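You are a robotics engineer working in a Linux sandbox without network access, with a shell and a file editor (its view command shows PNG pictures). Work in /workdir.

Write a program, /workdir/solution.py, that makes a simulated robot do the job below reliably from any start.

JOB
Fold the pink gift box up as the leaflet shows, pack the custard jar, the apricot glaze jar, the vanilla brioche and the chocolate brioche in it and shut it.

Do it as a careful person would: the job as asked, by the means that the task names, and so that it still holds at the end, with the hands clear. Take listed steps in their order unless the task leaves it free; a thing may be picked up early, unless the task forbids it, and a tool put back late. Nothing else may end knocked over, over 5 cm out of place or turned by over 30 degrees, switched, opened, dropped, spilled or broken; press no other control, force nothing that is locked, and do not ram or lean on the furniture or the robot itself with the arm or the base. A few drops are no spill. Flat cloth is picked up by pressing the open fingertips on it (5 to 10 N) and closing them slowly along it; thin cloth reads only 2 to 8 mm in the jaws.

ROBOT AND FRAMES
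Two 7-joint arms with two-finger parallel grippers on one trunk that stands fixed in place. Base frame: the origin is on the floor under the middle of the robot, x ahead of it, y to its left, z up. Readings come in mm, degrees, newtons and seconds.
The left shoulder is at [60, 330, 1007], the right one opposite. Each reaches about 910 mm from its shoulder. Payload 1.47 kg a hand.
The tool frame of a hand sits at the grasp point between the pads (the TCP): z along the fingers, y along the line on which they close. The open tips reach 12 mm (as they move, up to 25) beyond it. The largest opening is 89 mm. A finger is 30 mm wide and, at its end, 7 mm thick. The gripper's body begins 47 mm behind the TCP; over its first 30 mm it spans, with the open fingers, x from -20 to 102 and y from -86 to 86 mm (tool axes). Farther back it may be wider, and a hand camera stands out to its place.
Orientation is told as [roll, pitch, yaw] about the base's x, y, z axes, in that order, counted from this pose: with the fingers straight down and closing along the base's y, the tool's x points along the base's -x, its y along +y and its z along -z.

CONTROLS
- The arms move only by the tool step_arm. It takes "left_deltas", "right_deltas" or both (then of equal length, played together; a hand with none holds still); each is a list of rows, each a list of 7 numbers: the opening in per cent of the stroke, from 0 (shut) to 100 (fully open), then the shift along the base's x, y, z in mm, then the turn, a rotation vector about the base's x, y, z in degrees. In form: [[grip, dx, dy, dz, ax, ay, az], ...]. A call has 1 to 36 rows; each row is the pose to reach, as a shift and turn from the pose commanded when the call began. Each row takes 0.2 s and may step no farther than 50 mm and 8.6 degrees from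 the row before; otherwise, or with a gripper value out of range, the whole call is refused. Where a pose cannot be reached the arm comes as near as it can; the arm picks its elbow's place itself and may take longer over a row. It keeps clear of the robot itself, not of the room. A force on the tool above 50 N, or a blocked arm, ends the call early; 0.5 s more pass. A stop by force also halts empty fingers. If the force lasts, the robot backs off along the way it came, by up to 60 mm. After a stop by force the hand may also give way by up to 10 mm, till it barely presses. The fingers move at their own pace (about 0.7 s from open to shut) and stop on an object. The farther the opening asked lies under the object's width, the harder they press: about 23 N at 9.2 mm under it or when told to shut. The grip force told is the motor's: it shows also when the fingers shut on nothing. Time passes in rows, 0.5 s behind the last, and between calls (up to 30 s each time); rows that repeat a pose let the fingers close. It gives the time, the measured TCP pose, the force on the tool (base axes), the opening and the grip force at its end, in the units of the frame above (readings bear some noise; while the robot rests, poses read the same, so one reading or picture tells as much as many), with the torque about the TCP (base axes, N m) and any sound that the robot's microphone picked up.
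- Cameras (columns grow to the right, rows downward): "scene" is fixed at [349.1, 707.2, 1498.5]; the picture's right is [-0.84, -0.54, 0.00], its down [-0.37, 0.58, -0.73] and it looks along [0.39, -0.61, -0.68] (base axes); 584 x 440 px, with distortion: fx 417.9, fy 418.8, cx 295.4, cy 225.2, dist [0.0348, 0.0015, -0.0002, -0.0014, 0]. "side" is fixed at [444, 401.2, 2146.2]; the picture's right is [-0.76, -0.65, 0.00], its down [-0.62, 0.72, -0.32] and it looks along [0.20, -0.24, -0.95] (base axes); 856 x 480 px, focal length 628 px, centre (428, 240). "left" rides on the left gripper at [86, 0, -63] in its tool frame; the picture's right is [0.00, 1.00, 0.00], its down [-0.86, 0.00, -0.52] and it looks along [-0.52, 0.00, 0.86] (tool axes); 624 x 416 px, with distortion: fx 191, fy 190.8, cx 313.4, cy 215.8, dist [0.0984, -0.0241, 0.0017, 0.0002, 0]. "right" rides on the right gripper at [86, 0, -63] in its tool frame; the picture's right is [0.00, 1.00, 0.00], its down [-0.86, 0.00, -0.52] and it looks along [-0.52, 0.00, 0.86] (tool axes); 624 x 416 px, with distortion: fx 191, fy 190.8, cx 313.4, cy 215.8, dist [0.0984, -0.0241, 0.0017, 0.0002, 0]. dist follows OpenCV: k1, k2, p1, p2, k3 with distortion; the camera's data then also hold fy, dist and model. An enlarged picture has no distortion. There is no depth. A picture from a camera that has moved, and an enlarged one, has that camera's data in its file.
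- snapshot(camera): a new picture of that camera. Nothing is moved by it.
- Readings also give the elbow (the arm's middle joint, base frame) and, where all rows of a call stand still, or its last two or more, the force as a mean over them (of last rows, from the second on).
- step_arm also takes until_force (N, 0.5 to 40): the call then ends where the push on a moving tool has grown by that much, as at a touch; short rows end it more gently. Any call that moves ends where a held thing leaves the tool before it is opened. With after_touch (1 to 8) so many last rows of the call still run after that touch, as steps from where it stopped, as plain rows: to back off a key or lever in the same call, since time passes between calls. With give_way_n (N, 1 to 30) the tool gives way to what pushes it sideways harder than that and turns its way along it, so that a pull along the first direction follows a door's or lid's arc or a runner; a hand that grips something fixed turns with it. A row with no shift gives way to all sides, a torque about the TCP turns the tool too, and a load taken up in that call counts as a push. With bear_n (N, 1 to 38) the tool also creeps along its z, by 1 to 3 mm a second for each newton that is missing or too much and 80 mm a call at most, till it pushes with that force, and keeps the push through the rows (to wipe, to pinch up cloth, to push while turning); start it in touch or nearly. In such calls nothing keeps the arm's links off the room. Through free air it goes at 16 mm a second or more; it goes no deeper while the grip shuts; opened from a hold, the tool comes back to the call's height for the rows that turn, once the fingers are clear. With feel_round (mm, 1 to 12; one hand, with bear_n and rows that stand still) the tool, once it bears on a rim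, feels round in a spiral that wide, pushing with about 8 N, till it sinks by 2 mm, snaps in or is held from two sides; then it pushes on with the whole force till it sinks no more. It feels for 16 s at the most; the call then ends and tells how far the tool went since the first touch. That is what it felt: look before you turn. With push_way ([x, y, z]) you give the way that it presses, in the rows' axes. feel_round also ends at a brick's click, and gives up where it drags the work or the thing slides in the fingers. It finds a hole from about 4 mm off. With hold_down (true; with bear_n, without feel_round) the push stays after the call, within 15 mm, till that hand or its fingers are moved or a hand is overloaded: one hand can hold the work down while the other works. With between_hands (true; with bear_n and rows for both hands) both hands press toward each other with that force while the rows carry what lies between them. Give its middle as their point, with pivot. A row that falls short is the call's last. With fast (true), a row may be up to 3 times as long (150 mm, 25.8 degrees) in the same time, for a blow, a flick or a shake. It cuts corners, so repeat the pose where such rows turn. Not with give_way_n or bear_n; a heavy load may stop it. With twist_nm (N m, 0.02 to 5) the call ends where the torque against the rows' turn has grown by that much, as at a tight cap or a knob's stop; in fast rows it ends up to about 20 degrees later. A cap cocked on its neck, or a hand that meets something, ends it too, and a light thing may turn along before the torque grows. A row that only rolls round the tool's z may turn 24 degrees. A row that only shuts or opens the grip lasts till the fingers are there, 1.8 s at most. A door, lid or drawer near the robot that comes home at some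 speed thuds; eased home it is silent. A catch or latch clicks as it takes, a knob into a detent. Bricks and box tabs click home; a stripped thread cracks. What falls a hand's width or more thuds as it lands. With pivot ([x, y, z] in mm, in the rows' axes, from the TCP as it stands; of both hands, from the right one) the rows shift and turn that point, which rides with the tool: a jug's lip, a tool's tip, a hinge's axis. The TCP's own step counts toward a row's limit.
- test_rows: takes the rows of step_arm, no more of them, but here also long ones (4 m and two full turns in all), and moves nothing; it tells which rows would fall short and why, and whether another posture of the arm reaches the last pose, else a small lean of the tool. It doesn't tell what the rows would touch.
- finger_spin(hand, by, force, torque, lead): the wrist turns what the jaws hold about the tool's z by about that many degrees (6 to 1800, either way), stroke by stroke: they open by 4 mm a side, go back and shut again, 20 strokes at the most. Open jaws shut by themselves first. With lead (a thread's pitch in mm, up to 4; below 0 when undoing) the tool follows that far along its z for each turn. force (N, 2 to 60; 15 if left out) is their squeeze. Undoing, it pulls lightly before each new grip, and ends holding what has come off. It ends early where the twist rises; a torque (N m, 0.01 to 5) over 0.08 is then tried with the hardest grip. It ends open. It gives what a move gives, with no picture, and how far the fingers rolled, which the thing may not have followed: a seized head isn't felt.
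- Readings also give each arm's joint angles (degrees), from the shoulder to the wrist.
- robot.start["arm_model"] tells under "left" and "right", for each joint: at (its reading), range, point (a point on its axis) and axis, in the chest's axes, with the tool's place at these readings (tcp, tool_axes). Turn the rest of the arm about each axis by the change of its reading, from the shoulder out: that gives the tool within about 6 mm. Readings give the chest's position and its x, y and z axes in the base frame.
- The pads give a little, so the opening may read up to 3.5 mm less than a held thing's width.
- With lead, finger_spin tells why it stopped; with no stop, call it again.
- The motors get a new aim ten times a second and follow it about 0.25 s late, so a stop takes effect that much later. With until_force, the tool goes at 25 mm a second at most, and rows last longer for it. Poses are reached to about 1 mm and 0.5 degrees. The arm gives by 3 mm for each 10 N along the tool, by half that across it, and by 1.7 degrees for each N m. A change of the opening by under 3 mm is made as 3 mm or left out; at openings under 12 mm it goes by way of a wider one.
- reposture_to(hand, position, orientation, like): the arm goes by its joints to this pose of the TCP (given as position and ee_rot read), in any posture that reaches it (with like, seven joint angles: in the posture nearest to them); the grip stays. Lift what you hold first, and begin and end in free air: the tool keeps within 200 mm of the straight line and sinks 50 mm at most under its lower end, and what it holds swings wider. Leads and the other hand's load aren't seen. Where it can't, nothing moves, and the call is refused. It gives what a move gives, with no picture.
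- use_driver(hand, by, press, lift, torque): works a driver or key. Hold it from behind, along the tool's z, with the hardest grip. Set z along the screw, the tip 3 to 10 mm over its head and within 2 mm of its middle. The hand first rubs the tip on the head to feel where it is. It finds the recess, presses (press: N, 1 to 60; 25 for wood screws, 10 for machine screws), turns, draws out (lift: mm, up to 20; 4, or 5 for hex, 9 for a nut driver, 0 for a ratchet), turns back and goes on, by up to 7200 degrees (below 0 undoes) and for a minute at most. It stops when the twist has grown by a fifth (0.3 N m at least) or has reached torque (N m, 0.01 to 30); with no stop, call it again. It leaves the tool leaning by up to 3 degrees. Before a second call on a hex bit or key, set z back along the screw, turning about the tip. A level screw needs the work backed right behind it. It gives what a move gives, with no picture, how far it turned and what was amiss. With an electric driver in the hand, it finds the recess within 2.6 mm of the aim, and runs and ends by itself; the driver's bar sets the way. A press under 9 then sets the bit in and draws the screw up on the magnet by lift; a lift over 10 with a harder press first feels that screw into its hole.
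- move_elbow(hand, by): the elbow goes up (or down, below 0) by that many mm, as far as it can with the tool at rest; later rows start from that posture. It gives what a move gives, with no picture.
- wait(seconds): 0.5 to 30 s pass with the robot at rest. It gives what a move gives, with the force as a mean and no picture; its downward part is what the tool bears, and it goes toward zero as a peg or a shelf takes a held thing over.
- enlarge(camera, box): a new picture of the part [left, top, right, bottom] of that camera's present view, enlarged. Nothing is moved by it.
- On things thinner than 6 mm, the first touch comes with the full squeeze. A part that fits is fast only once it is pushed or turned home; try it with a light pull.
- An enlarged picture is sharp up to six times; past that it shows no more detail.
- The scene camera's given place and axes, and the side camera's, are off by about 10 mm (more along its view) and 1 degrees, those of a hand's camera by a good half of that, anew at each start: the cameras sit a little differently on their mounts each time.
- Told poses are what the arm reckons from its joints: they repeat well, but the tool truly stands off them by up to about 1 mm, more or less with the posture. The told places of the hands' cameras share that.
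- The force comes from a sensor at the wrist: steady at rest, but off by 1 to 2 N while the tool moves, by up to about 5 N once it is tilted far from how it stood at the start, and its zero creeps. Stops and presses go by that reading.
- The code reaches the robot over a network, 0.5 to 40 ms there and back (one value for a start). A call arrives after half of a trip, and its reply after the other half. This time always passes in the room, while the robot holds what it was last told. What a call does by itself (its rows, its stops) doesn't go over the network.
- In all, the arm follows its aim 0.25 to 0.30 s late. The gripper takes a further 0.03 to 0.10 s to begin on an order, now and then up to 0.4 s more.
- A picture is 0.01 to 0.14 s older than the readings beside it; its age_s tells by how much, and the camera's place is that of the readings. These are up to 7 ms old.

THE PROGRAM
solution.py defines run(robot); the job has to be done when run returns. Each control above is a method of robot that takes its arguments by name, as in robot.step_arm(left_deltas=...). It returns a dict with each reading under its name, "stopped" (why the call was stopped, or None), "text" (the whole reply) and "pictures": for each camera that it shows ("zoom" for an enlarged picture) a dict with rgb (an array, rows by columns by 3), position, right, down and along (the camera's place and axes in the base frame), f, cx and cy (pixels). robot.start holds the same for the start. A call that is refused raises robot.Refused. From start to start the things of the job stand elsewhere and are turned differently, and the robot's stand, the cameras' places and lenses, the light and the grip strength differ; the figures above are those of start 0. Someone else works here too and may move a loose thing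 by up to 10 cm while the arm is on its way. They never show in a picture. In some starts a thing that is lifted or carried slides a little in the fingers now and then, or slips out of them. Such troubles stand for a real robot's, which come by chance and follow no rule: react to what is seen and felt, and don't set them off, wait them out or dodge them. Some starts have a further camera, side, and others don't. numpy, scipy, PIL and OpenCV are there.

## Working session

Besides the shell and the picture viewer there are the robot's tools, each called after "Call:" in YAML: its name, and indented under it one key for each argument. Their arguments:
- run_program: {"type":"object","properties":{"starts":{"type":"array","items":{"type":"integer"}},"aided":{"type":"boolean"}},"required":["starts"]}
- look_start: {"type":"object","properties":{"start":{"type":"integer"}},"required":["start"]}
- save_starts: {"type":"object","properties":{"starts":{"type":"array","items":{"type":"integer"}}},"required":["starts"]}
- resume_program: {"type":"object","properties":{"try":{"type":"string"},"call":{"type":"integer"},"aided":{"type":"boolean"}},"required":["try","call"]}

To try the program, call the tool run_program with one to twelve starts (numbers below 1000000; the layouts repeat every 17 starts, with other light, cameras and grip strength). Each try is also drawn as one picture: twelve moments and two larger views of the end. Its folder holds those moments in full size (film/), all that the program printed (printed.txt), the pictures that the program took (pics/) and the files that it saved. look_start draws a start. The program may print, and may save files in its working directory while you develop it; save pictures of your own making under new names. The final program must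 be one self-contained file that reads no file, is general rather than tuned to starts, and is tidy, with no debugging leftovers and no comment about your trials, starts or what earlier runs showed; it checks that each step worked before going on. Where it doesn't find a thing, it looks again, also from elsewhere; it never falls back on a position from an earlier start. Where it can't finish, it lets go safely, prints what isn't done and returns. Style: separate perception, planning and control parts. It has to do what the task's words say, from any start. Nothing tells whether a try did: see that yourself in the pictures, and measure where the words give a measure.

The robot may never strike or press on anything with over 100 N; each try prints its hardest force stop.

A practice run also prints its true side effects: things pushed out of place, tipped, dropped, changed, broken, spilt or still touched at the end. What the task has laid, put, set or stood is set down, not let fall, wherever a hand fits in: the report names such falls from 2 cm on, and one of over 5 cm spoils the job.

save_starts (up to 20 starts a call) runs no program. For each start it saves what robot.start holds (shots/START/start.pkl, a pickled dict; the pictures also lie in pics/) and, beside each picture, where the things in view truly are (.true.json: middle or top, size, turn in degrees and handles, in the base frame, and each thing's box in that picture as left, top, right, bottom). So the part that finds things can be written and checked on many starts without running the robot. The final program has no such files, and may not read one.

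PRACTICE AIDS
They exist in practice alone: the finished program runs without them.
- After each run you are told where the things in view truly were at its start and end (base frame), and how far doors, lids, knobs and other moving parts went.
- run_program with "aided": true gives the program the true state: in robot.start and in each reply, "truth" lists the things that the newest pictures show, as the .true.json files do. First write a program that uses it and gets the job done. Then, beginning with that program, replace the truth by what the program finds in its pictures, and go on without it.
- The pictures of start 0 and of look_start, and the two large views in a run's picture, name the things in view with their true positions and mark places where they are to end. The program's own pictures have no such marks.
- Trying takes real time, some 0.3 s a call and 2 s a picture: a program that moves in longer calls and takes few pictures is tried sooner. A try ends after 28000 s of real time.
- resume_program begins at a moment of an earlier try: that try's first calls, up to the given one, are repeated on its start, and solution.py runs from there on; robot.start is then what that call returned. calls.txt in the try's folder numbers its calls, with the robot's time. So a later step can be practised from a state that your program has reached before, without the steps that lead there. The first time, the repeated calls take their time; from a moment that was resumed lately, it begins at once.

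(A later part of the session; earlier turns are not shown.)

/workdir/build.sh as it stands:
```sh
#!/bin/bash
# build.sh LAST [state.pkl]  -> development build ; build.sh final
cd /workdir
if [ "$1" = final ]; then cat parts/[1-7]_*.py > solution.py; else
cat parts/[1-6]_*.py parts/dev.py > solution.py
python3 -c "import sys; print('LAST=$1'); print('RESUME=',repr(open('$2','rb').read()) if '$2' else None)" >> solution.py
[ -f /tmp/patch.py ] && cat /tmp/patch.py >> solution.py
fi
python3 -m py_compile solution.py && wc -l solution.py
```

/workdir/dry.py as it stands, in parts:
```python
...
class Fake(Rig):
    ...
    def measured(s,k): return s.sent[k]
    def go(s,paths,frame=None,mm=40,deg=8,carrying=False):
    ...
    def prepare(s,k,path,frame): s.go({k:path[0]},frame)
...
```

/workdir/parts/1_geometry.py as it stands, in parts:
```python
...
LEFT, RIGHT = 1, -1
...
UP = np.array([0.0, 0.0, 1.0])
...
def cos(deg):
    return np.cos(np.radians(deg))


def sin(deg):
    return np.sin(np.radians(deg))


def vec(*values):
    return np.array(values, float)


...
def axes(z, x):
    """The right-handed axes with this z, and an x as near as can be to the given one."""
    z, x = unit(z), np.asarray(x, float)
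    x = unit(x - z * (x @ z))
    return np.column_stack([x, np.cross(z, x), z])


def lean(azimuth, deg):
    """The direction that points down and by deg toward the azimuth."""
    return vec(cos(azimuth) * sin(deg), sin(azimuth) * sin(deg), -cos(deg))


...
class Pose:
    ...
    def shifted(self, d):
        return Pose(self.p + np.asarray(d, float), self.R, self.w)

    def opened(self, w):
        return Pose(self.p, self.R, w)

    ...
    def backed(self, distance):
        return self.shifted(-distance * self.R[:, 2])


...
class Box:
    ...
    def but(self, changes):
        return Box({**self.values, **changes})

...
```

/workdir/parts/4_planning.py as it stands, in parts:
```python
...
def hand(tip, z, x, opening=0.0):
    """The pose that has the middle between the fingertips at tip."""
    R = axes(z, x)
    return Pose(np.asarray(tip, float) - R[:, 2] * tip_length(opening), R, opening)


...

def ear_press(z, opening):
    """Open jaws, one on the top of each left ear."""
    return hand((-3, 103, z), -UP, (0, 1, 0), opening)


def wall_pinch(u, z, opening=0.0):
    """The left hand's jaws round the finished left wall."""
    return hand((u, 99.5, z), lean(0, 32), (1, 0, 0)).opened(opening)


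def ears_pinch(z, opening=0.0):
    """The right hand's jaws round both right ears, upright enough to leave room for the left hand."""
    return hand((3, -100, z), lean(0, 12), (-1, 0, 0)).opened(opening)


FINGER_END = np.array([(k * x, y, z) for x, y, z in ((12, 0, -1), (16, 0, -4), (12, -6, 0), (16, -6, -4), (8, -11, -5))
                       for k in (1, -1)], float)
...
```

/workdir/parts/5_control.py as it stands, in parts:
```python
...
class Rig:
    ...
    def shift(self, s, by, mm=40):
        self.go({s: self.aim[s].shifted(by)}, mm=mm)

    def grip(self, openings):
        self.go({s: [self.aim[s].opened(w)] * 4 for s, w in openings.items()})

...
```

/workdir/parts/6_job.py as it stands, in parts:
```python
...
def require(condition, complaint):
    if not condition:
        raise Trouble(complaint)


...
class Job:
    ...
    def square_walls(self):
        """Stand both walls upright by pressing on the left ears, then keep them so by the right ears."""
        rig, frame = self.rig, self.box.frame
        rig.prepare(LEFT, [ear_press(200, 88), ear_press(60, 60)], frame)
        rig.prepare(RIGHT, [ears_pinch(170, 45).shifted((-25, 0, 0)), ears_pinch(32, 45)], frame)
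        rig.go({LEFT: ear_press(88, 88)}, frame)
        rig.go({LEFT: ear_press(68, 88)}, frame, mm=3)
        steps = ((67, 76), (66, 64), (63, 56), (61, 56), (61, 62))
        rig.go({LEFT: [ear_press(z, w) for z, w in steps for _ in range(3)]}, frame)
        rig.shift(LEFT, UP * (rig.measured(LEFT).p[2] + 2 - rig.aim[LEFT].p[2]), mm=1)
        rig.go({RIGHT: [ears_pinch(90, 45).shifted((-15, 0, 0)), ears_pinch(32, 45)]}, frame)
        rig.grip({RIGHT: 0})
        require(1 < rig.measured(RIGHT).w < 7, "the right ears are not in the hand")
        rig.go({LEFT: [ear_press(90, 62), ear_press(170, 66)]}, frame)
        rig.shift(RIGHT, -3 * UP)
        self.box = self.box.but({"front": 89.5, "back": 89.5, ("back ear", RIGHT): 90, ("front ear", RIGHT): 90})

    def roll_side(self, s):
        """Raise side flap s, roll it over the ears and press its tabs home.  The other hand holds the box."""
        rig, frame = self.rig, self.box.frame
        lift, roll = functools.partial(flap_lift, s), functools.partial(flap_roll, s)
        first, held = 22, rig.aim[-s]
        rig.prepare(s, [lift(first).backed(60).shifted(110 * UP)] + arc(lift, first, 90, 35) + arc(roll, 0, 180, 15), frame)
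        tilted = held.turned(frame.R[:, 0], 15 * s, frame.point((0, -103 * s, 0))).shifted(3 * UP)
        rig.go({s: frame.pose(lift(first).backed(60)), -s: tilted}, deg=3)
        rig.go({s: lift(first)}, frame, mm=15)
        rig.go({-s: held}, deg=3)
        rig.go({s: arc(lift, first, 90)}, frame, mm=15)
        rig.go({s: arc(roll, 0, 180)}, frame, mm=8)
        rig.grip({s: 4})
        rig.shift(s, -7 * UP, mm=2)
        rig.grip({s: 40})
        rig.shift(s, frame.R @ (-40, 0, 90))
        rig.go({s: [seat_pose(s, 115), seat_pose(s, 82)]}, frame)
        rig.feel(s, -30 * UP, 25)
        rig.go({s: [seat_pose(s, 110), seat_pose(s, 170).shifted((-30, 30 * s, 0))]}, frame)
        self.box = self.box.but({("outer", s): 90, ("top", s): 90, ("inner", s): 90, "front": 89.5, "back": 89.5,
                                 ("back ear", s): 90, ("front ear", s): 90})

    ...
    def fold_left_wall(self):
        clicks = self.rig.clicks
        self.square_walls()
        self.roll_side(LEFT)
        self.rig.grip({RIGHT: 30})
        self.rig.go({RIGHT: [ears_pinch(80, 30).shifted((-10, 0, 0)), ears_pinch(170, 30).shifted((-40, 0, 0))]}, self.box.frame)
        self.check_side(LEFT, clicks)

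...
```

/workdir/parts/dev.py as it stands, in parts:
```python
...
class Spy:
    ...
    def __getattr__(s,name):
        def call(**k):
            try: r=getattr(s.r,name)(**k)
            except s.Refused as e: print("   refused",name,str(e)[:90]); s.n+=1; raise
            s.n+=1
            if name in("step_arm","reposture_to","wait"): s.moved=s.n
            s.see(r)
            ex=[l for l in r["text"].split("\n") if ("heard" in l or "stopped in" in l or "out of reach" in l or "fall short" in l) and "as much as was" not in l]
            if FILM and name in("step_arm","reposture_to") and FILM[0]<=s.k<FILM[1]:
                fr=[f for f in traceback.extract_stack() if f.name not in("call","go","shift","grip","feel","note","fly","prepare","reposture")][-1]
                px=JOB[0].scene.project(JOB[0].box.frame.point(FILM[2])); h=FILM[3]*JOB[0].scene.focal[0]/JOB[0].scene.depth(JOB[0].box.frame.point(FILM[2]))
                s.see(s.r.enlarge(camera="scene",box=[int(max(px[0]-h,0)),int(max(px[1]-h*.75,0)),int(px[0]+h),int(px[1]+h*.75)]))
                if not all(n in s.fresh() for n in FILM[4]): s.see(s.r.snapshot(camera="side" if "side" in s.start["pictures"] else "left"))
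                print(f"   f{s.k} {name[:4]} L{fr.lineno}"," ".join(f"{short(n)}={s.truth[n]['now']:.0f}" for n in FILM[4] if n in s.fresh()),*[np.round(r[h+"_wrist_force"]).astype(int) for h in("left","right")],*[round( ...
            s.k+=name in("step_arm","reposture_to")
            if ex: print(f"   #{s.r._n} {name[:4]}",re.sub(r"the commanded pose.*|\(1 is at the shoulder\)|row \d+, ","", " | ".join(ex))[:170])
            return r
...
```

```bash
cd /workdir; cat > /tmp/patch.py <<'E'
FILM=(0,12,(0,60,50),150,["front","back",("back ear",1),("back ear",-1)])
E
./build.sh 6 runs/056_start12/state5.pkl; cat sheet.py
```

```text
1732 solution.py
import sys,glob,os
from PIL import Image, ImageDraw
# sheet.py run_glob cols width [pattern...]
d=sorted(glob.glob('runs/'+sys.argv[1]+'*'))[-1]; cols=int(sys.argv[2]); W=int(sys.argv[3])
fs=sorted(f for f in glob.glob(d+'/pics/*.png') if not os.path.basename(f).startswith('000'))
if len(sys.argv)>4:
    sel=eval(sys.argv[4]); fs=fs[sel] if isinstance(sel,slice) else [fs[i] for i in sel]
H=int(W*0.72); rows=(len(fs)+cols-1)//cols
m=Image.new('RGB',(cols*W,rows*H))
for i,f in enumerate(fs):
    im=Image.open(f).convert('RGB'); s=min(W/im.width,H/im.height); im=im.resize((int(im.width*s),int(im.height*s)),Image.LANCZOS)
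    im=im.point(lambda v:int(255*(v/255)**0.8))
    ImageDraw.Draw(im).text((3,3),os.path.basename(f)[:-4],fill=(255,255,0)); m.paste(im,((i%cols)*W,(i//cols)*H))
m.save('view/s.png'); print(len(fs))
```

Call:
resume_program:
  try: "056_start12"
  call: 176
  aided: true

```text
start 12: the program ran to its end; ended at 469 s after 44 calls; force stops 0; side effects: giftbox right front ear is still touched; giftbox right back ear is still touched; giftbox left side is still touched; giftbox left inner is still touched; picture: runs/057_start12/film.png
truly, at the start (base frame, mm): pink gift box middle [475.0, 268.0, 741.0], turned -102.0 degrees; custard jar middle [445.0, -73.0, 774.0], turned 171.0 degrees; pink gift box inside top [479.0, 267.0, 743.0], turned -102.0 degrees; apricot glaze jar middle [520.0, -175.0, 774.0], turned 171.0 degrees; vanilla brioche middle [534.0, -86.0, 774.0], turned -9.0 degrees; chocolate brioche middle [431.0, -162.0, 774.0], turned -9.0 degrees; small serving board middle [483.0, -124.0, 746.0], turned 171.0 degrees; pink gift box right front ear middle [352.0, 163.0, 741.0], turned to -0.0 degrees (shut 90.0, open 0.0); pink gift box front wall middle [378.0, 289.0, 741.0], turned to 0.0 degrees (shut 90.0, open 0.0); pink gift box right outer wall middle [446.0, 132.0, 741.0], turned to 0.0 degrees (shut 90.0, open 0.0); pink gift box right inner wall middle [430.0, 57.0, 741.0], turned to 0.0 degrees (shut 90.0, open 0.0); pink gift box right wall top middle [438.0, 94.0, 741.0], turned to 0.0 degrees (shut 90.0, open 0.0); pink gift box right back ear middle [544.0, 122.0, 741.0], turned to 0.0 degrees (shut 90.0, open 0.0); pink gift box back wall middle [572.0, 247.0, 741.0], turned to -0.0 degrees (shut 90.0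, open 0.0); pink gift box left front ear middle [406.0, 415.0, 741.0], turned to -0.0 degrees (shut 90.0, open 0.0); pink gift box left outer wall middle [504.0, 404.0, 741.0], turned to 0.0 degrees (shut 90.0, open 0.0)
truly, at the end (base frame, mm): pink gift box middle [474.0, 281.0, 741.0], turned -90.0 degrees; custard jar middle [445.0, -73.0, 774.0], turned 171.0 degrees; pink gift box inside top [478.0, 281.0, 743.0], turned -90.0 degrees; apricot glaze jar middle [520.0, -175.0, 774.0], turned 171.0 degrees; vanilla brioche middle [534.0, -86.0, 774.0], turned -9.0 degrees; chocolate brioche middle [431.0, -162.0, 774.0], turned -9.0 degrees; pink gift box left wall top middle [475.0, 381.0, 815.0], turned to 39.3 degrees (shut 90.0, open 0.0); pink gift box left inner wall middle [475.0, 358.0, 790.0], turned to 102.0 degrees (shut 90.0, open 0.0); pink gift box right front ear middle [437.0, 181.0, 777.0], turned to 89.9 degrees (shut 90.0, open 0.0); pink gift box left outer wall middle [475.0, 384.0, 777.0], turned to 90.3 degrees (shut 90.0, open 0.0); pink gift box left front ear middle [439.0, 381.0, 777.0], turned to 90.0 degrees (shut 90.0, open 0.0); pink gift box right back ear middle [516.0, 181.0, 781.0], turned to 90.0 degrees (shut 90.0, open 0.0); pink gift box right outer wall middle [473.0, 142.0, 742.0], turned to 0.6 degrees (shut 90.0, open 0.0); pink gift box left back ear middle [518.0, 379.0, 781.0], turned to 92.1 degrees (shut 90.0, open 0.0); pink gift box right wall top middle [473.0, 103.0, 742.0], turned to 0.4 degrees (shut 90.0, open 0.0); pink gift box front wall middle [409.0, 281.0, 777.0], turned to 87.6 degrees (shut 90.0, open 0.0)
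truly, parts that move: pink gift box right front ear turns from 90 (shut) to 0 (open) degrees: -0 at the start, -0.3 to 139.5 on the way, 89.9 at the end; pink gift box front wall turns from 90 (shut) to 0 (open) degrees: 0 at the start, 0 to 92.1 on the way, 87.6 at the end; pink gift box right outer wall turns from 90 (shut) to 0 (open) degrees: 0 at the start, 0 to 13.8 on the way, 0.6 at the end; pink gift box right inner wall turns from 90 (shut) to 0 (open) degrees: 0 at the start, 0 to 0 on the way, 0 at the end; pink gift box right wall top turns from 90 (shut) to 0 (open) degrees: 0 at the start, 0 to 0.4 on the way, 0.4 at the end; pink gift box right back ear turns from 90 (shut) to 0 (open) degrees: 0 at the start, -1.1 to 140.7 on the way, 90 at the end; pink gift box back wall turns from 90 (shut) to 0 (open) degrees: -0 at the start, -0 to 80.9 on the way, 77.7 at the end; pink gift box left front ear turns from 90 (shut) to 0 (open) degrees: -0 at the start, -0.6 to 140.9 on the way, 90 at the end
   f0 step L1428 front=80 back=67 Lbe=82 [ 0  0 -1] [0 0 0] 88 80
   f1 step L1429 front=80 Lbe=82 Rbe=83 [-1  0 -1] [0 0 0] 88 45
   f2 step L1430 front=80 back=67 Lbe=82 [0 0 0] [0 0 0] 88 45
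   f3 step L1431 front=81 back=70 Lbe=82 [0 0 6] [0 0 0] 89 45
   f4 step L1433 front=92 back=81 Lbe=82 [-2  0  9] [0 0 0] 63 45
   f5 step L1434 front=88 back=78 Lbe=82 [-1  0  2] [0 0 0] 62 45
   f6 step L1435 Lbe=82 Rbe=83 [-1  0  2] [0 0 0] 62 45
   f7 step L1436 front=87 Lbe=82 Rbe=89 [-1  0  2] [0 0 0] 62 3
   f8 step L1438 front=87 back=78 Rbe=89 [ 0  0 -1] [0 0 0] 66 3
   f9 step L1439 front=87 back=78 Rbe=90 [ 0  0 -1] [-1 -1  4] 66 3
   f10 step L1447 front=87 back=78 Rbe=90 [-1  0  0] [-1 -1  4] 0 3
   f11 step L1449 front=87 back=78 Rbe=90 [0 0 0] [0 0 1] 0 3
   #45 step left hand out of reach, approached as far as the arm can: row 32 (row 32: the arm would meet the other arm; short by 5.0 mm and 2.0 degrees)
TROUBLE folding the left wall a pose is out of reach line [1472, 1453]
```

```bash
cd /workdir; ls runs/057_start12/pics | head -40; python3 sheet.py 057 3 520 "[i for i,f in enumerate(fs) if 'zoom' in f][2:8]" 2>&1 | tail -1
```

```text
213_zoom.json
213_zoom.png
214_scene.json
214_scene.png
216_zoom.json
216_zoom.png
217_left.json
217_left.png
220_zoom.json
220_zoom.png
221_left.json
221_left.png
224_zoom.json
224_zoom.png
225_left.json
225_left.png
227_zoom.json
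227_zoom.png
228_left.json
228_left.png
230_zoom.json
230_zoom.png
231_left.json
231_left.png
233_zoom.json
233_zoom.png
234_left.json
234_left.png
236_zoom.json
236_zoom.png
237_left.json
237_left.png
239_zoom.json
239_zoom.png
240_left.json
240_left.png
242_zoom.json
242_zoom.png
243_left.json
243_left.png
6
```

View /workdir/view/s.png

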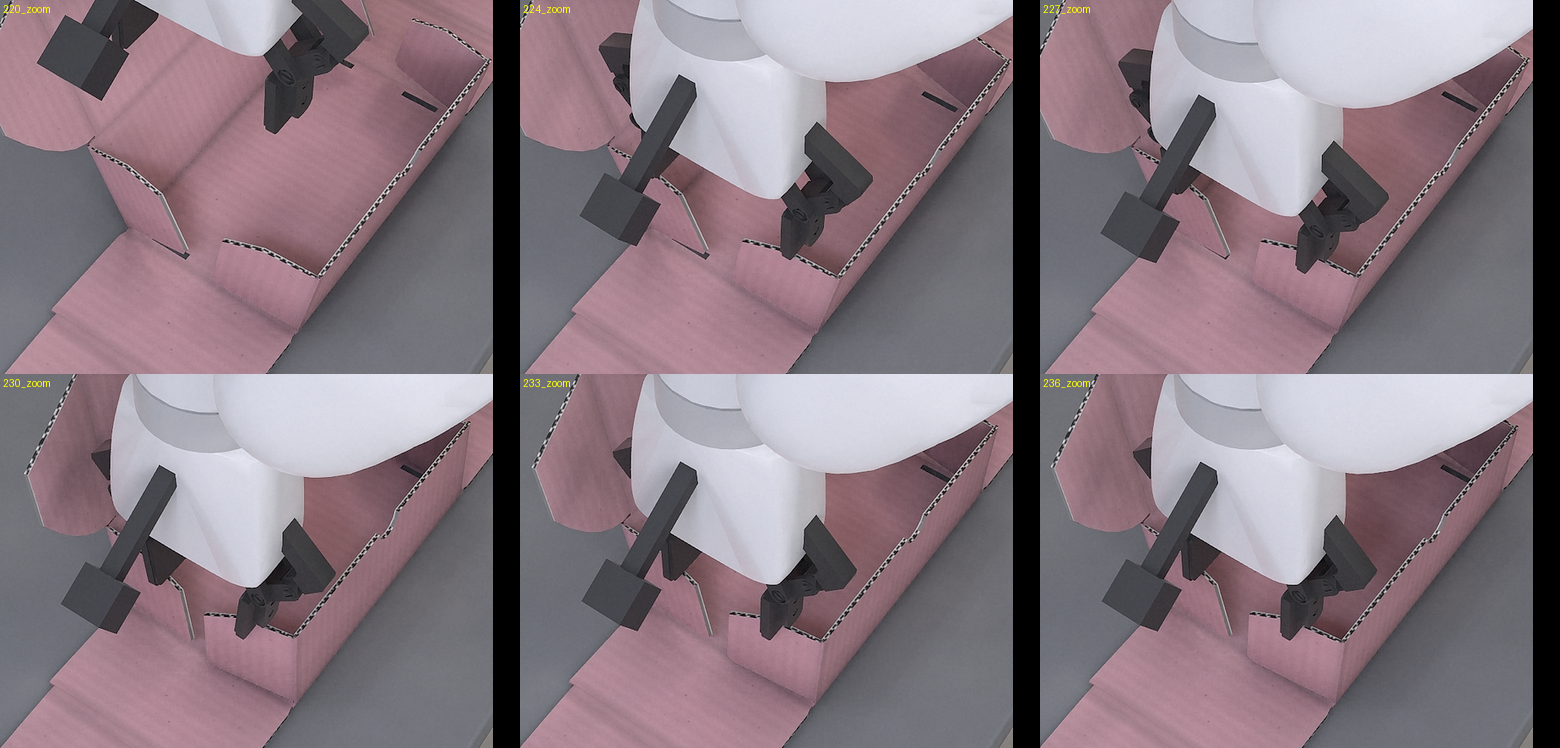

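```bash
cd /workdir; python3 - <<'E'
p='parts/4_planning.py'; s=open(p).read()
a=s.index("def ear_press("); b=s.index("def wall_pinch(")
s=s[:a]+'''def ear_corner(wall):
    """How far from the box's middle an ear has its highest corner, on a wall that stands at this angle."""
    return 64 + 65.5 * cos(wall) - 34 * sin(wall)


def ear_press(u, z, opening):
    """Open jaws that reach in from the left, the narrow side of a finger on the top of each ear."""
    R = axes(lean(-90, 75), UP)
    return hand(vec(u, 102, z) + R @ (16, 0, 16), R[:, 2], UP, opening)


'''+s[b:]
a=s.index("def ears_pinch("); b=s.index("FINGER_END =")
s=s[:a]+'''def ears_pinch(z, opening=0.0):
    """The right hand's jaws round both right ears, leaning far enough to leave room for the left hand."""
    return hand((14, -100, z), lean(0, 50), (1, 0, 0)).opened(opening)


'''+s[b:]
open(p,'w').write(s)
p='parts/6_job.py'; s=open(p).read()
a=s.index("        rig.prepare(LEFT, [ear_press(200, 88)"); b=s.index("        self.box = self.box.but({\"front\": 89.5, \"back\": 89.5, (\"back ear\", RIGHT)")
s=s[:a]+'''        u = (ear_corner(self.box["back"]) - ear_corner(self.box["front"])) / 2
        over = ears_pinch(95, 45).shifted((-30, 0, 0))
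        rig.prepare(LEFT, [ear_press(u, 130, 88).backed(70), ear_press(u, 84, 88), ear_press(0, 55, 60)], frame)
        rig.prepare(RIGHT, [over.shifted((-10, 0, 70)), ears_pinch(28, 45)], frame)
        rig.go({LEFT: [ear_press(u, 84, 88).backed(40), ear_press(u, 84, 88)], RIGHT: over}, frame)
        rig.go({LEFT: ear_press(u, 70, 88)}, frame, mm=3)
        steps = ((0.7 * u, 67, 82), (0.3 * u, 64, 74), (0, 60, 66), (0, 56, 66), (0, 56, 72))
        rig.go({LEFT: [ear_press(*step) for step in steps for _ in range(3)]}, frame)
        level = rig.measured(LEFT).p[2] + 1.3
        for _ in range(3):
            rig.shift(LEFT, UP * (level - rig.measured(LEFT).p[2]) * (1 if _ else 3), mm=1)
        rig.go({RIGHT: ears_pinch(28, 45)}, frame)
        rig.grip({RIGHT: 0})
        require(1 < rig.measured(RIGHT).w < 7, "the right ears are not in the hand")
        rig.go({LEFT: [ear_press(0, 85, 72), ear_press(0, 130, 72).backed(70)]}, frame)
        rig.shift(RIGHT, -3 * UP)
'''+s[b:]
s=s.replace("[ears_pinch(80, 30).shifted((-10, 0, 0)), ears_pinch(170, 30).shifted((-40, 0, 0))]","[ears_pinch(80, 30).shifted((-25, 0, 0)), ears_pinch(170, 30).shifted((-50, 0, 0))]")
open(p,'w').write(s)
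p='parts/dev.py'; s=open(p).read()
s=s.replace("""*[round(r[h+"_opening"]) for h in("left","right")])""","""*[round(r[h+"_opening"]) for h in("left","right")],*[round(r[h+"_position"][2],1) for h in("left","right")])""")
open(p,'w').write(s)
E
cat > /tmp/patch.py <<'E'
FILM=(2,22,(0,60,50),150,["front","back",("back ear",1),("front ear",1)])
E
./build.sh 7 runs/056_start12/state5.pkl; python3 dry.py 6 2>&1 | tail -20
```

```text
1742 solution.py
6 folding the left wall
  rig.go({LEFT: [ear_press(u, 84, 88).backed(40), ear_press(u, 84, 88)], l.link Lw:-1
  rig.go({LEFT: ear_press(u, 70, 88)}, frame, mm=3)                      l.f Lfe:0 Lbe:0 | l.link Lw:-1
  rig.go({LEFT: [ear_press(*step) for step in steps for _ in range(3)]}, l.f Lfe:-1 Lbe:-1 | l.link Lw:4
  rig.shift(LEFT, UP * (level - rig.measured(LEFT).p[2]) * (1 if _ else  l.f Lfe:-1 Lbe:-1
  rig.shift(LEFT, UP * (level - rig.measured(LEFT).p[2]) * (1 if _ else  l.f Lfe:-1 Lbe:-1
  rig.shift(LEFT, UP * (level - rig.measured(LEFT).p[2]) * (1 if _ else  l.f Lfe:-1 Lbe:-1
  rig.go({RIGHT: ears_pinch(28, 45)}, frame)                             r.body front:2 Rfe:-1
  rig.grip({RIGHT: 0})                                                   r.f Rfe:-1 Rbe:-1 | r.link Rfe:-1 | r.body front:2 Rfe:-1
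  rig.go({LEFT: [ear_press(0, 85, 72), ear_press(0, 130, 72).backed(70)] l.f Lfe:-1 Lbe:-1
  rig.shift(RIGHT, -3 * UP)                                              r.f Rfe:-1 Rbe:-1 | r.link Rfe:-1 | r.body front:0 Rfe:-1
  rig.go({s: frame.pose(lift(first).backed(60)), -s: tilted}, deg=3)     r.f Rfe:-1 Rbe:-1 | r.link front:1 Rfe:-1 | r.body front:-1 Rfe:-1
  rig.go({-s: held}, deg=3)                                              r.f Rfe:-1 Rbe:-1 | r.link front:-0 Rfe:-1 | r.body front:-1 Rfe:-1
  rig.go({s: arc(roll, 0, 180)}, frame, mm=8)                            l.f Lfe:-1 Lbe:-1 | l.link Lfe:3
  rig.grip({s: 4})                                                       l.f Lfe:-1 Lbe:-0 | l.link Lfe:-0
  rig.shift(s, -7 * UP, mm=2)                                            l.f Lfe:-1 Lbe:-1 | l.link Lfe:-1 | l.body front:6
  rig.grip({s: 40})                                                      l.f Lfe:6 | l.body front:6
  self.rig.grip({RIGHT: 30})                                             r.link front:-0 | r.body front:-1 Rfe:-1
  self.rig.go({RIGHT: [ears_pinch(80, 30).shifted((-25, 0, 0)), ears_pin r.link front:4 | r.body front:-1 Rfe:-1
```

Call:
resume_program:
  try: "056_start12"
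  call: 176
  aided: true

```text
start 12: the program ran to its end; ended at 480 s after 66 calls; force stops 0; side effects: giftbox right front ear is still touched; giftbox right back ear is still touched; picture: runs/058_start12/film.png
truly, at the start (base frame, mm): pink gift box middle [475.0, 268.0, 741.0], turned -102.0 degrees; custard jar middle [445.0, -73.0, 774.0], turned 171.0 degrees; pink gift box inside top [479.0, 267.0, 743.0], turned -102.0 degrees; apricot glaze jar middle [520.0, -175.0, 774.0], turned 171.0 degrees; vanilla brioche middle [534.0, -86.0, 774.0], turned -9.0 degrees; chocolate brioche middle [431.0, -162.0, 774.0], turned -9.0 degrees; small serving board middle [483.0, -124.0, 746.0], turned 171.0 degrees; pink gift box right front ear middle [352.0, 163.0, 741.0], turned to -0.0 degrees (shut 90.0, open 0.0); pink gift box front wall middle [378.0, 289.0, 741.0], turned to 0.0 degrees (shut 90.0, open 0.0); pink gift box right outer wall middle [446.0, 132.0, 741.0], turned to 0.0 degrees (shut 90.0, open 0.0); pink gift box right inner wall middle [430.0, 57.0, 741.0], turned to 0.0 degrees (shut 90.0, open 0.0); pink gift box right wall top middle [438.0, 94.0, 741.0], turned to 0.0 degrees (shut 90.0, open 0.0); pink gift box right back ear middle [544.0, 122.0, 741.0], turned to 0.0 degrees (shut 90.0, open 0.0); pink gift box back wall middle [572.0, 247.0, 741.0], turned to -0.0 degrees (shut 90.0, open 0.0); pink gift box left front ear middle [406.0, 415.0, 741.0], turned to -0.0 degrees (shut 90.0, open 0.0); pink gift box left outer wall middle [504.0, 404.0, 741.0], turned to 0.0 degrees (shut 90.0, open 0.0)
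truly, at the end (base frame, mm): pink gift box middle [469.0, 285.0, 742.0], turned -90.0 degrees; custard jar middle [445.0, -73.0, 774.0], turned 171.0 degrees; pink gift box inside top [473.0, 285.0, 744.0], turned -90.0 degrees; apricot glaze jar middle [520.0, -175.0, 774.0], turned 171.0 degrees; vanilla brioche middle [534.0, -86.0, 774.0], turned -9.0 degrees; chocolate brioche middle [431.0, -162.0, 774.0], turned -9.0 degrees; pink gift box right back ear middle [504.0, 185.0, 776.0], turned to 90.1 degrees (shut 90.0, open 0.0); pink gift box right front ear middle [434.0, 185.0, 775.0], turned to 90.0 degrees (shut 90.0, open 0.0); pink gift box right outer wall middle [468.0, 146.0, 743.0], turned to 2.0 degrees (shut 90.0, open 0.0); pink gift box left lid wing middle [536.0, 403.0, 877.0], turned to -0.3 degrees (shut 90.0, open 0.0); pink gift box right wall top middle [468.0, 107.0, 744.0], turned to 0.0 degrees (shut 90.0, open 0.0); pink gift box right lid wing middle [535.0, 165.0, 875.0], turned to 0.0 degrees (shut 90.0, open 0.0); pink gift box left front ear middle [433.0, 396.0, 776.0], turned to 67.1 degrees (shut 90.0, open 0.0); pink gift box left back ear middle [507.0, 396.0, 777.0], turned to 66.1 degrees (shut 90.0, open 0.0); pink gift box back wall middle [533.0, 284.0, 778.0], turned to 89.5 degrees (shut 90.0, open 0.0); pink gift box front wall middle [406.0, 285.0, 777.0], turned to 91.6 degrees (shut 90.0, open 0.0)
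truly, parts that move: pink gift box right front ear turns from 90 (shut) to 0 (open) degrees: -0 at the start, -0 to 90.6 on the way, 90 at the end; pink gift box front wall turns from 90 (shut) to 0 (open) degrees: 0 at the start, 0 to 91.6 on the way, 91.6 at the end; pink gift box right outer wall turns from 90 (shut) to 0 (open) degrees: 0 at the start, 0 to 15.2 on the way, 2 at the end; pink gift box right inner wall turns from 90 (shut) to 0 (open) degrees: 0 at the start, 0 to 0 on the way, -0 at the end; pink gift box right wall top turns from 90 (shut) to 0 (open) degrees: 0 at the start, 0 to 0 on the way, 0 at the end; pink gift box right back ear turns from 90 (shut) to 0 (open) degrees: 0 at the start, 0 to 90.8 on the way, 90.1 at the end; pink gift box back wall turns from 90 (shut) to 0 (open) degrees: -0 at the start, -0 to 89.5 on the way, 89.5 at the end; pink gift box left front ear turns from 90 (shut) to 0 (open) degrees: -0 at the start, -0 to 83.2 on the way, 67.1 at the end
   f2 step L1437 front=80 Lbe=82 Lfe=83 [-1  0  0] [0 0 0] 88 45 903.2 920.5
   f3 step L1438 front=80 back=67 Lbe=82 Lfe=83 [-1  0  0] [0 0 0] 88 45 839.4 850.3
   f4 step L1439 front=80 back=67 Lbe=82 Lfe=83 [-1  1  8] [0 0 0] 88 45 828.1 850.4
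   f5 step L1441 back=89 Lbe=61 Lfe=68 [-1  6 19] [0 0 0] 75 45 819.7 850.5
   f6 step L1444 back=89 Lbe=63 Lfe=69 [-1  5 12] [0 0 0] 74 45 820.6 850.4
   f7 step L1444 back=89 Lbe=63 Lfe=69 [-1  4 11] [0 0 0] 74 45 820.7 850.4
   f8 step L1444 back=89 Lbe=64 Lfe=70 [ 0  4 10] [0 0 0] 74 45 820.9 850.4
   f9 step L1445 Lbe=65 Lfe=66 [-1  3  8] [ 2 -2 11] 73 45 820.6 791.2
   f10 step L1446 Lbe=65 Lfe=67 [-1  3  8] [ 1 -2 12] 73 3 820.6 791.1
   f11 step L1448 front=91 back=89 Lbe=68 [0 1 0] [2 2 9] 72 3 904.5 791.2
   f12 step L1449 front=91 back=89 Lbe=68 [0 0 0] [ 0  0 15] 72 3 904.6 791.1
   f13 step L1457 front=91 back=89 [0 0 0] [-1 -1 16] 0 3 931.4 791.0
   f14 step L1459 front=91 back=89 [-1  0  0] [ 0 -1 11] 0 3 821.5 790.2
   f15 step L1460 back=89 [0 0 0] [-1 -2 13] 0 3 788.6 790.2
   f16 step L1461 front=91 back=89 [ 0  0 -3] [-2 -4 17] 0 3 788.6 790.8
   f17 step L1462 front=91 back=89 Lbe=68 Lfe=68 [-1  0  0] [ 0  0 16] 0 3 869.5 790.8
   f18 step L1463 front=91 Lbe=68 Lfe=68 [-1 -1  0] [ 0  0 15] 25 3 798.0 790.6
   f19 step L1463 front=91 Lbe=68 Lfe=67 [-1 -1  0] [ 2  1 14] 18 3 796.1 790.6
   f20 step L1464 front=92 Lbe=68 Lfe=67 [-1 -1  0] [-1  0 16] 5 3 796.2 790.5
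   f21 step L1465 front=92 Lbe=68 Lfe=67 [ 0 -1  0] [ 1  1 14] 5 3 790.0 790.5
   #67 step left hand out of reach, approached as far as the arm can: row 3 (row 3: joint 3, 7 at its end ; short by 18.0 mm and 6.0 degrees)
TROUBLE folding the left wall a pose is out of reach line [1482, 1468]
```

```bash
cd /workdir; python3 sheet.py 058 3 520 "[[i for i,f in enumerate(fs) if 'zoom' in f][k] for k in (1,2,3,7,12,13)]" 2>&1 | tail -1
```

```text
6
```

View /workdir/view/s.png

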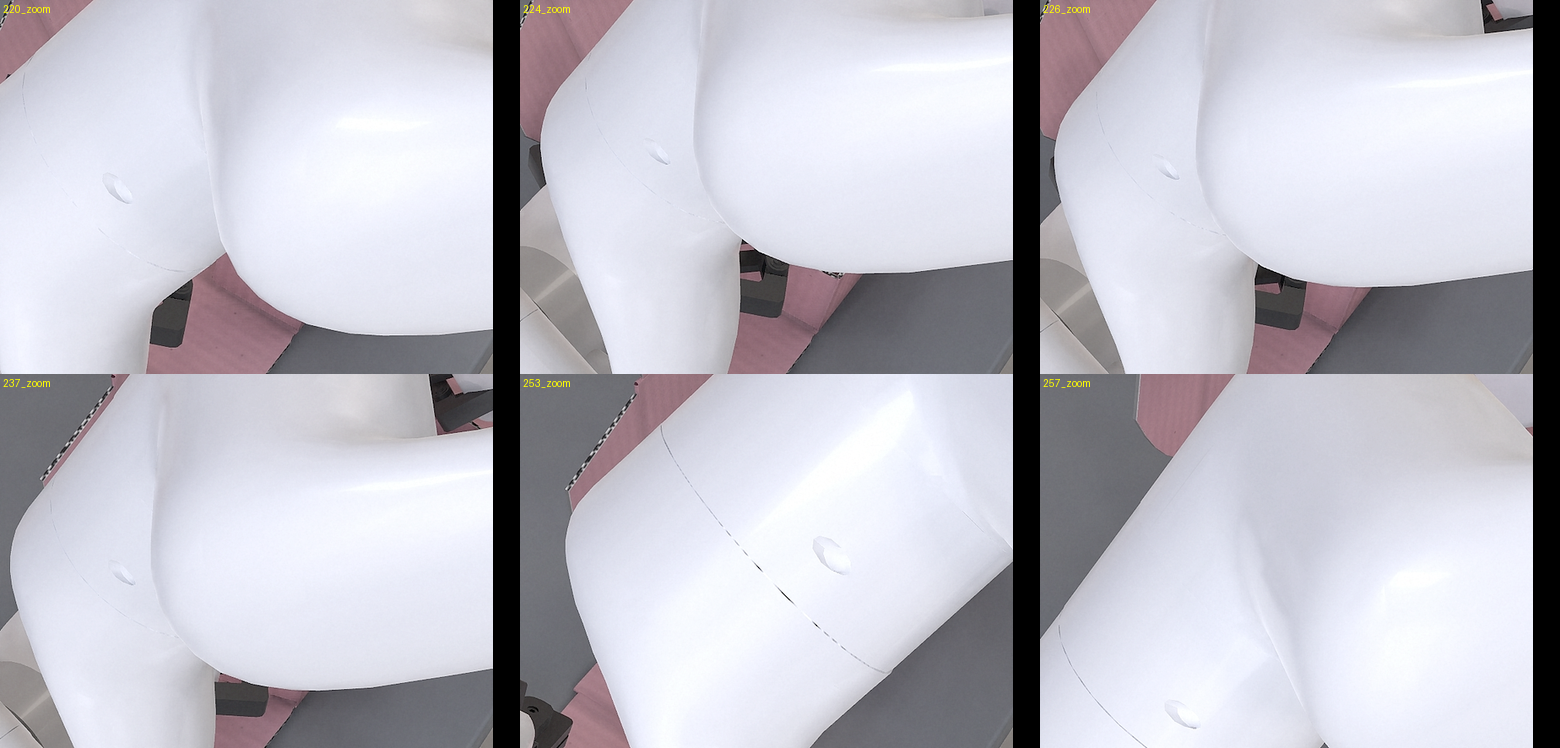

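```bash
cd /workdir; ls runs/058_start12/pics/*.png | xargs -n1 basename | tr '\n' ' '; python3 sheet.py 058 3 520 "[[i for i,f in enumerate(fs) if 'left' in f][k] for k in (1,2,3,7,12,13)]" 2>&1 | tail -1
```

```text
214_zoom.png 215_scene.png 220_zoom.png 221_left.png 224_zoom.png 226_zoom.png 228_zoom.png 229_left.png 231_zoom.png 232_left.png 234_zoom.png 235_left.png 237_zoom.png 238_left.png 240_zoom.png 241_left.png 244_zoom.png 245_left.png 247_zoom.png 248_left.png 250_zoom.png 251_left.png 253_zoom.png 254_left.png 257_zoom.png 258_left.png 260_zoom.png 261_left.png 263_zoom.png 264_left.png 266_zoom.png 268_zoom.png 269_left.png 271_zoom.png 272_left.png 275_zoom.png 276_left.png 278_zoom.png 279_left.png 6
```

View /workdir/view/s.png

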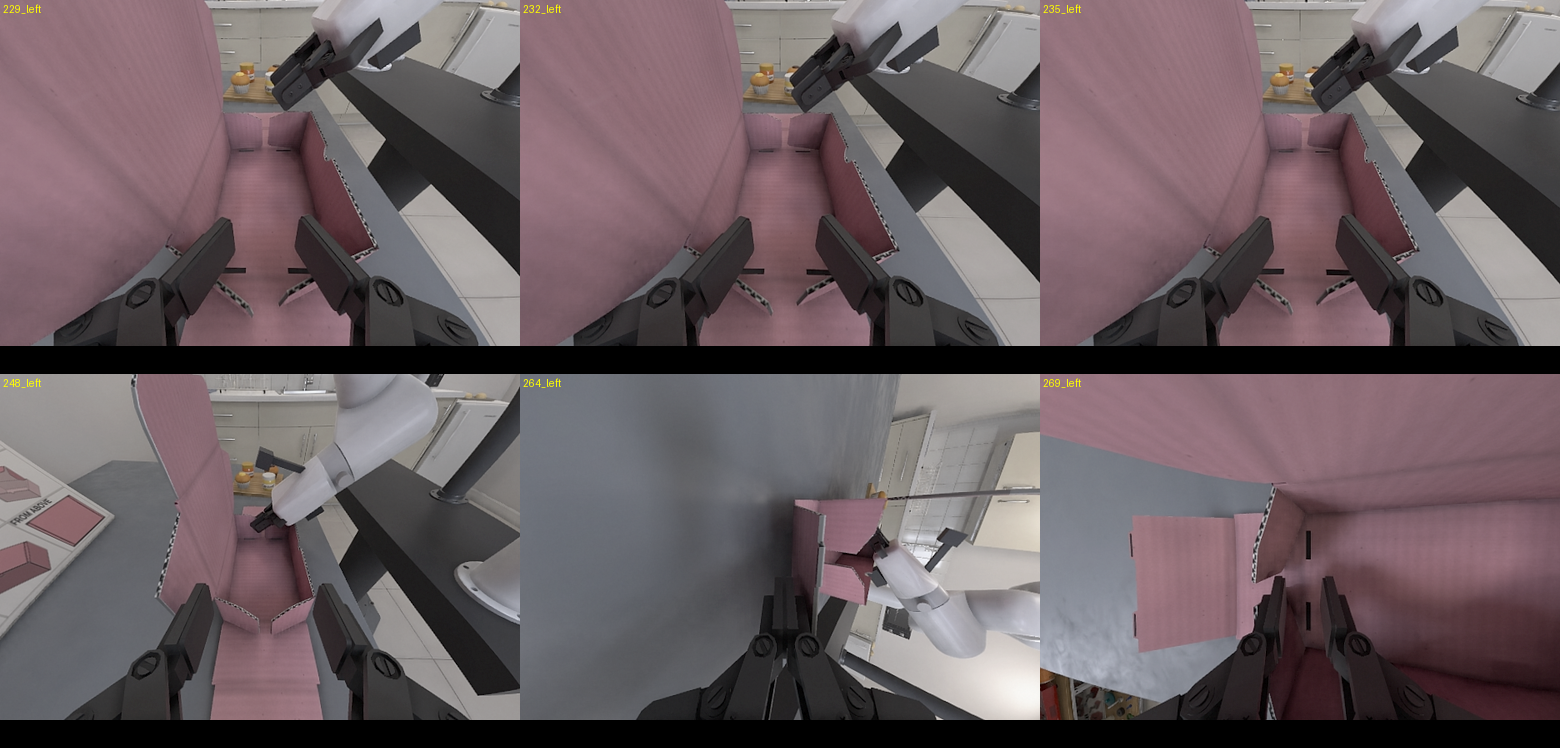

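```bash
cd /workdir; python3 sheet.py 058 3 520 "[i for i,f in enumerate(fs) if any(k in f for k in ('258_','261_','264_','266_','268_','271_'))]" 2>&1 | tail -1
```

```text
6
```

View /workdir/view/s.png

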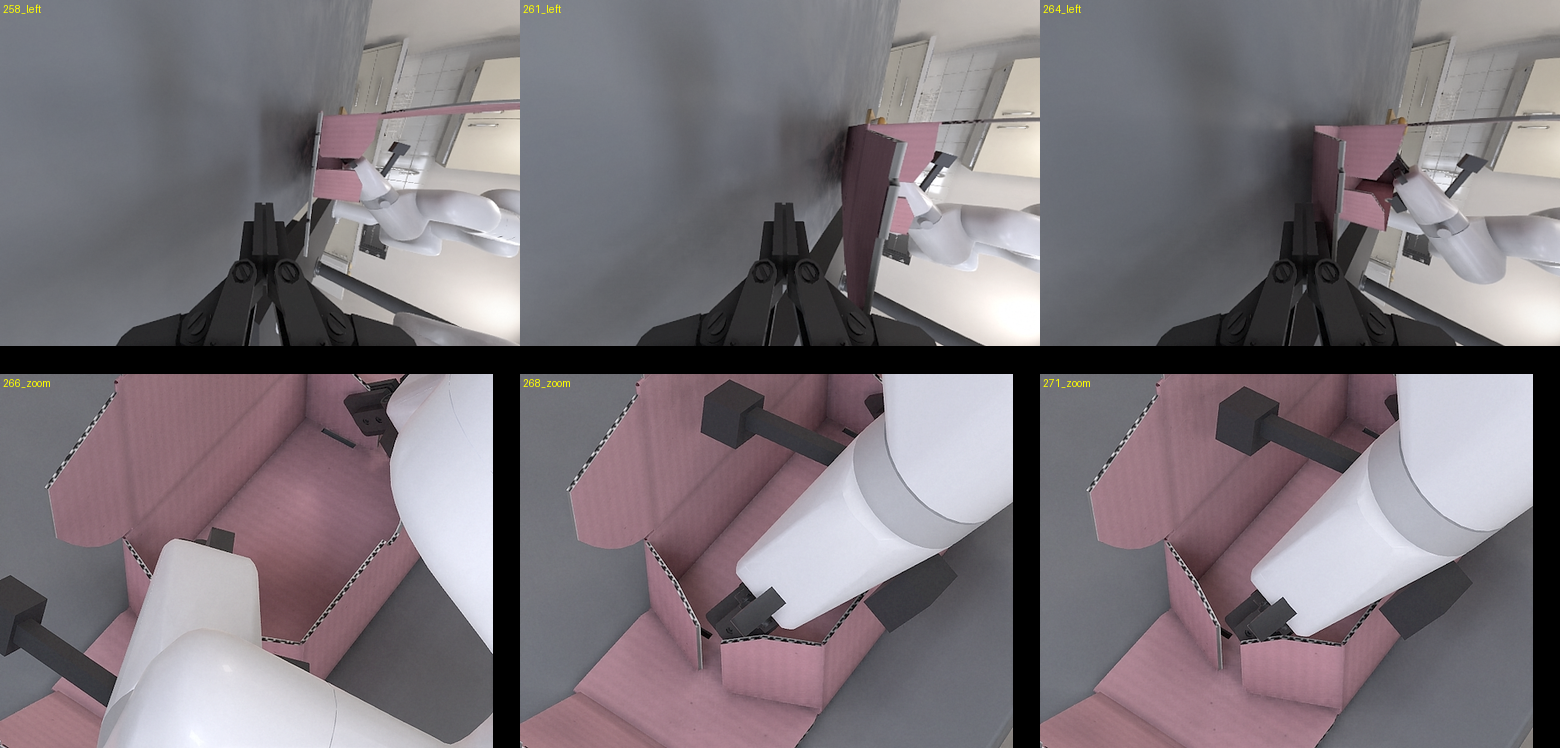

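```bash
cd /workdir; python3 - <<'E'
p='parts/4_planning.py'; s=open(p).read()
s=s.replace("R = axes(lean(-90, 75), UP)","R = axes(lean(-90, 87), UP)").replace("hand((14, -100, z), lean(0, 50)","hand((14, -100, z), lean(0, 48)")
open(p,'w').write(s)
p='parts/6_job.py'; s=open(p).read()
s=s.replace("ears_pinch(28, 45)","ears_pinch(41, 45)").replace("over = ears_pinch(95, 45)","over = ears_pinch(105, 45)")
open(p,'w').write(s)
E
cp parts/6_job.py /tmp/6.bak
sed -i 's/rig.go({s: arc(lift, first, 90)}, frame, mm=15)/[rig.go({s: arc(lift, a, a+17)}, frame, mm=15) for a in (22,39,56,73)]/' parts/6_job.py
cat > /tmp/patch.py <<'E'
FILM=(3,26,(0,120,50),170,["front","back",("back ear",1),("front ear",1),("outer",1),("top",1),("inner",1)])
E
./build.sh 7 runs/056_start12/state5.pkl; cp /tmp/6.bak parts/6_job.py
```

```text
1742 solution.py
```

Call:
resume_program:
  try: "056_start12"
  call: 176
  aided: true

```text
start 12: the program ran to its end; ended at 483 s after 78 calls; force stops 0; side effects: giftbox right front ear is still touched; giftbox right back ear is still touched; picture: runs/059_start12/film.png
truly, at the start (base frame, mm): pink gift box middle [475.0, 268.0, 741.0], turned -102.0 degrees; custard jar middle [445.0, -73.0, 774.0], turned 171.0 degrees; pink gift box inside top [479.0, 267.0, 743.0], turned -102.0 degrees; apricot glaze jar middle [520.0, -175.0, 774.0], turned 171.0 degrees; vanilla brioche middle [534.0, -86.0, 774.0], turned -9.0 degrees; chocolate brioche middle [431.0, -162.0, 774.0], turned -9.0 degrees; small serving board middle [483.0, -124.0, 746.0], turned 171.0 degrees; pink gift box right front ear middle [352.0, 163.0, 741.0], turned to -0.0 degrees (shut 90.0, open 0.0); pink gift box front wall middle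 [378.0, 289.0, 741.0], turned to 0.0 degrees (shut 90.0, open 0.0); pink gift box right outer wall middle [446.0, 132.0, 741.0], turned to 0.0 degrees (shut 90.0, open 0.0); pink gift box right inner wall middle [430.0, 57.0, 741.0], turned to 0.0 degrees (shut 90.0, open 0.0); pink gift box right wall top middle [438.0, 94.0, 741.0], turned to 0.0 degrees (shut 90.0, open 0.0); pink gift box right back ear middle [544.0, 122.0, 741.0], turned to 0.0 degrees (shut 90.0, open 0.0); pink gift box back wall middle [572.0, 247.0, 741.0], turned to -0.0 degrees (shut 90.0, open 0.0); pink gift box left front ear middle [406.0, 415.0, 741.0], turned to -0.0 degrees (shut 90.0, open 0.0); pink gift box left outer wall middle [504.0, 404.0, 741.0], turned to 0.0 degrees (shut 90.0, open 0.0)
truly, at the end (base frame, mm): pink gift box middle [472.0, 282.0, 742.0], turned -90.0 degrees; custard jar middle [445.0, -73.0, 774.0], turned 171.0 degrees; pink gift box inside top [476.0, 282.0, 743.0], turned -90.0 degrees; apricot glaze jar middle [520.0, -175.0, 774.0], turned 171.0 degrees; vanilla brioche middle [534.0, -86.0, 774.0], turned -9.0 degrees; chocolate brioche middle [431.0, -162.0, 774.0], turned -9.0 degrees; pink gift box right front ear middle [434.0, 182.0, 778.0], turned to 89.9 degrees (shut 90.0, open 0.0); pink gift box right back ear middle [509.0, 182.0, 777.0], turned to 89.9 degrees (shut 90.0, open 0.0); pink gift box right outer wall middle [472.0, 143.0, 742.0], turned to 0.6 degrees (shut 90.0, open 0.0); pink gift box left lid wing middle [539.0, 400.0, 876.0], turned to 8.0 degrees (shut 90.0, open 0.0); pink gift box right wall top middle [472.0, 104.0, 742.0], turned to 0.2 degrees (shut 90.0, open 0.0); pink gift box left front ear middle [431.0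, 393.0, 778.0], turned to 67.0 degrees (shut 90.0, open 0.0); pink gift box right lid wing middle [543.0, 163.0, 875.0], turned to 0.0 degrees (shut 90.0, open 0.0); pink gift box left back ear middle [511.0, 393.0, 777.0], turned to 66.1 degrees (shut 90.0, open 0.0); pink gift box front wall middle [405.0, 282.0, 777.0], turned to 84.6 degrees (shut 90.0, open 0.0); pink gift box back wall middle [538.0, 282.0, 777.0], turned to 87.1 degrees (shut 90.0, open 0.0)
truly, parts that move: pink gift box right front ear turns from 90 (shut) to 0 (open) degrees: -0 at the start, -0 to 90.1 on the way, 89.9 at the end; pink gift box front wall turns from 90 (shut) to 0 (open) degrees: 0 at the start, 0 to 84.6 on the way, 84.6 at the end; pink gift box right outer wall turns from 90 (shut) to 0 (open) degrees: 0 at the start, 0 to 14.2 on the way, 0.6 at the end; pink gift box right inner wall turns from 90 (shut) to 0 (open) degrees: 0 at the start, 0 to 0 on the way, 0 at the end; pink gift box right wall top turns from 90 (shut) to 0 (open) degrees: 0 at the start, 0 to 0.2 on the way, 0.2 at the end; pink gift box right back ear turns from 90 (shut) to 0 (open) degrees: 0 at the start, 0 to 90.2 on the way, 89.9 at the end; pink gift box back wall turns from 90 (shut) to 0 (open) degrees: -0 at the start, -0 to 88.9 on the way, 87.1 at the end; pink gift box left front ear turns from 90 (shut) to 0 (open) degrees: -0 at the start, -0 to 83.2 on the way, 67 at the end
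   f3 step L1438 front=80 back=67 Lbe=82 Lfe=83 Lo=0 Lt=0 [-1  0  0] [0 0 0] 88 45 839.9 860.5
   f4 step L1439 front=80 back=67 Lbe=82 Lfe=83 Lo=0 Lt=0 [-1  1  7] [0 0 0] 88 45 829.7 860.7
   f5 step L1441 back=89 Lbe=61 Lfe=74 Lo=0 Lt=0 [ 0  5 25] [0 0 0] 73 45 821.9 860.8
   f6 step L1444 back=87 Lbe=67 Lfe=75 Lo=0 Lt=0 [ 0  3 18] [0 0 0] 73 45 822.9 860.8
   f7 step L1444 back=87 Lbe=68 Lfe=76 Lo=0 Lt=0 [-1  3 19] [0 0 0] 72 45 823.2 860.8
   f8 step L1444 back=87 Lbe=68 Lfe=76 Lo=0 Lt=0 [-1  3 19] [0 0 0] 72 45 823.2 860.8
   f9 step L1445 Lbe=69 Lfe=76 Lo=0 Lt=0 [-1  2 19] [0 0 0] 72 45 823.4 798.0
   f10 step L1446 Lbe=69 Lfe=76 Lo=0 Lt=0 [-1  2 19] [0 0 0] 72 3 823.3 796.3
   f11 step L1448 front=84 back=86 Lbe=69 [0 0 0] [0 0 0] 72 3 889.4 796.0
   f12 step L1449 front=85 back=86 Lbe=69 [0 0 0] [-1  0  3] 72 3 889.5 795.8
   f13 step L1457 front=85 back=87 [0 0 0] [0 0 4] 0 3 931.9 795.4
   f14 step L1459 front=85 back=87 Lt=0 Li=0 [-1  0  0] [0 0 2] 0 3 821.8 795.0
   f15 step L1460 front=85 Lo=0 Lt=0 Li=0 [0 0 0] [0 0 1] 0 3 788.8 795.2
   f16 step L1461 front=85 back=87 Lo=15 Lt=8 Li=8 [ 0  0 -1] [ 0 -1  4] 0 3 788.4 795.6
   f17 step L1462 front=85 Lfe=76 Lo=16 Lt=32 Li=13 [-1  1 -2] [ 0 -1  3] 0 4 819.6 795.7
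   f18 step L1462 Lfe=76 Lo=16 Lt=66 Li=11 [ 0  1 -1] [0 0 4] 0 3 845.0 795.5
   f19 step L1462 Lbe=70 Lfe=76 Lt=33 Li=-1 [-1  0  0] [0 0 4] 0 3 862.3 795.3
   f20 step L1462 front=85 back=87 Lbe=70 Lfe=76 [0 0 0] [0 1 3] 0 3 868.9 795.2
   f21 step L1463 front=85 Lbe=70 Lfe=68 Lo=1 Lt=33 [ 0 -1  0] [-1  0  4] 26 3 797.8 795.1
   f22 step L1463 front=85 Lbe=70 Lfe=67 Lo=1 Lt=33 [ 0 -1 -1] [-1  0  4] 18 3 796.4 795.1
   f23 step L1464 front=85 Lbe=70 Lfe=67 Lo=1 Lt=33 [-1 -1  0] [-1  0  4] 4 3 796.5 795.1
   f24 step L1465 front=85 Lbe=70 Lfe=67 Lo=1 Lt=33 [-1 -1  0] [-1  0  4] 4 3 789.7 795.1
   f25 step L1466 front=85 Lbe=66 Lfe=54 Lo=1 Lt=33 [-1 -1  0] [0 1 4] 40 3 789.9 795.1
   #79 step left hand out of reach, approached as far as the arm can: row 3 (row 3: joint 3, 7 at its end ; short by 18.0 mm and 6.0 degrees)
TROUBLE folding the left wall a pose is out of reach line [1482, 1468]
```

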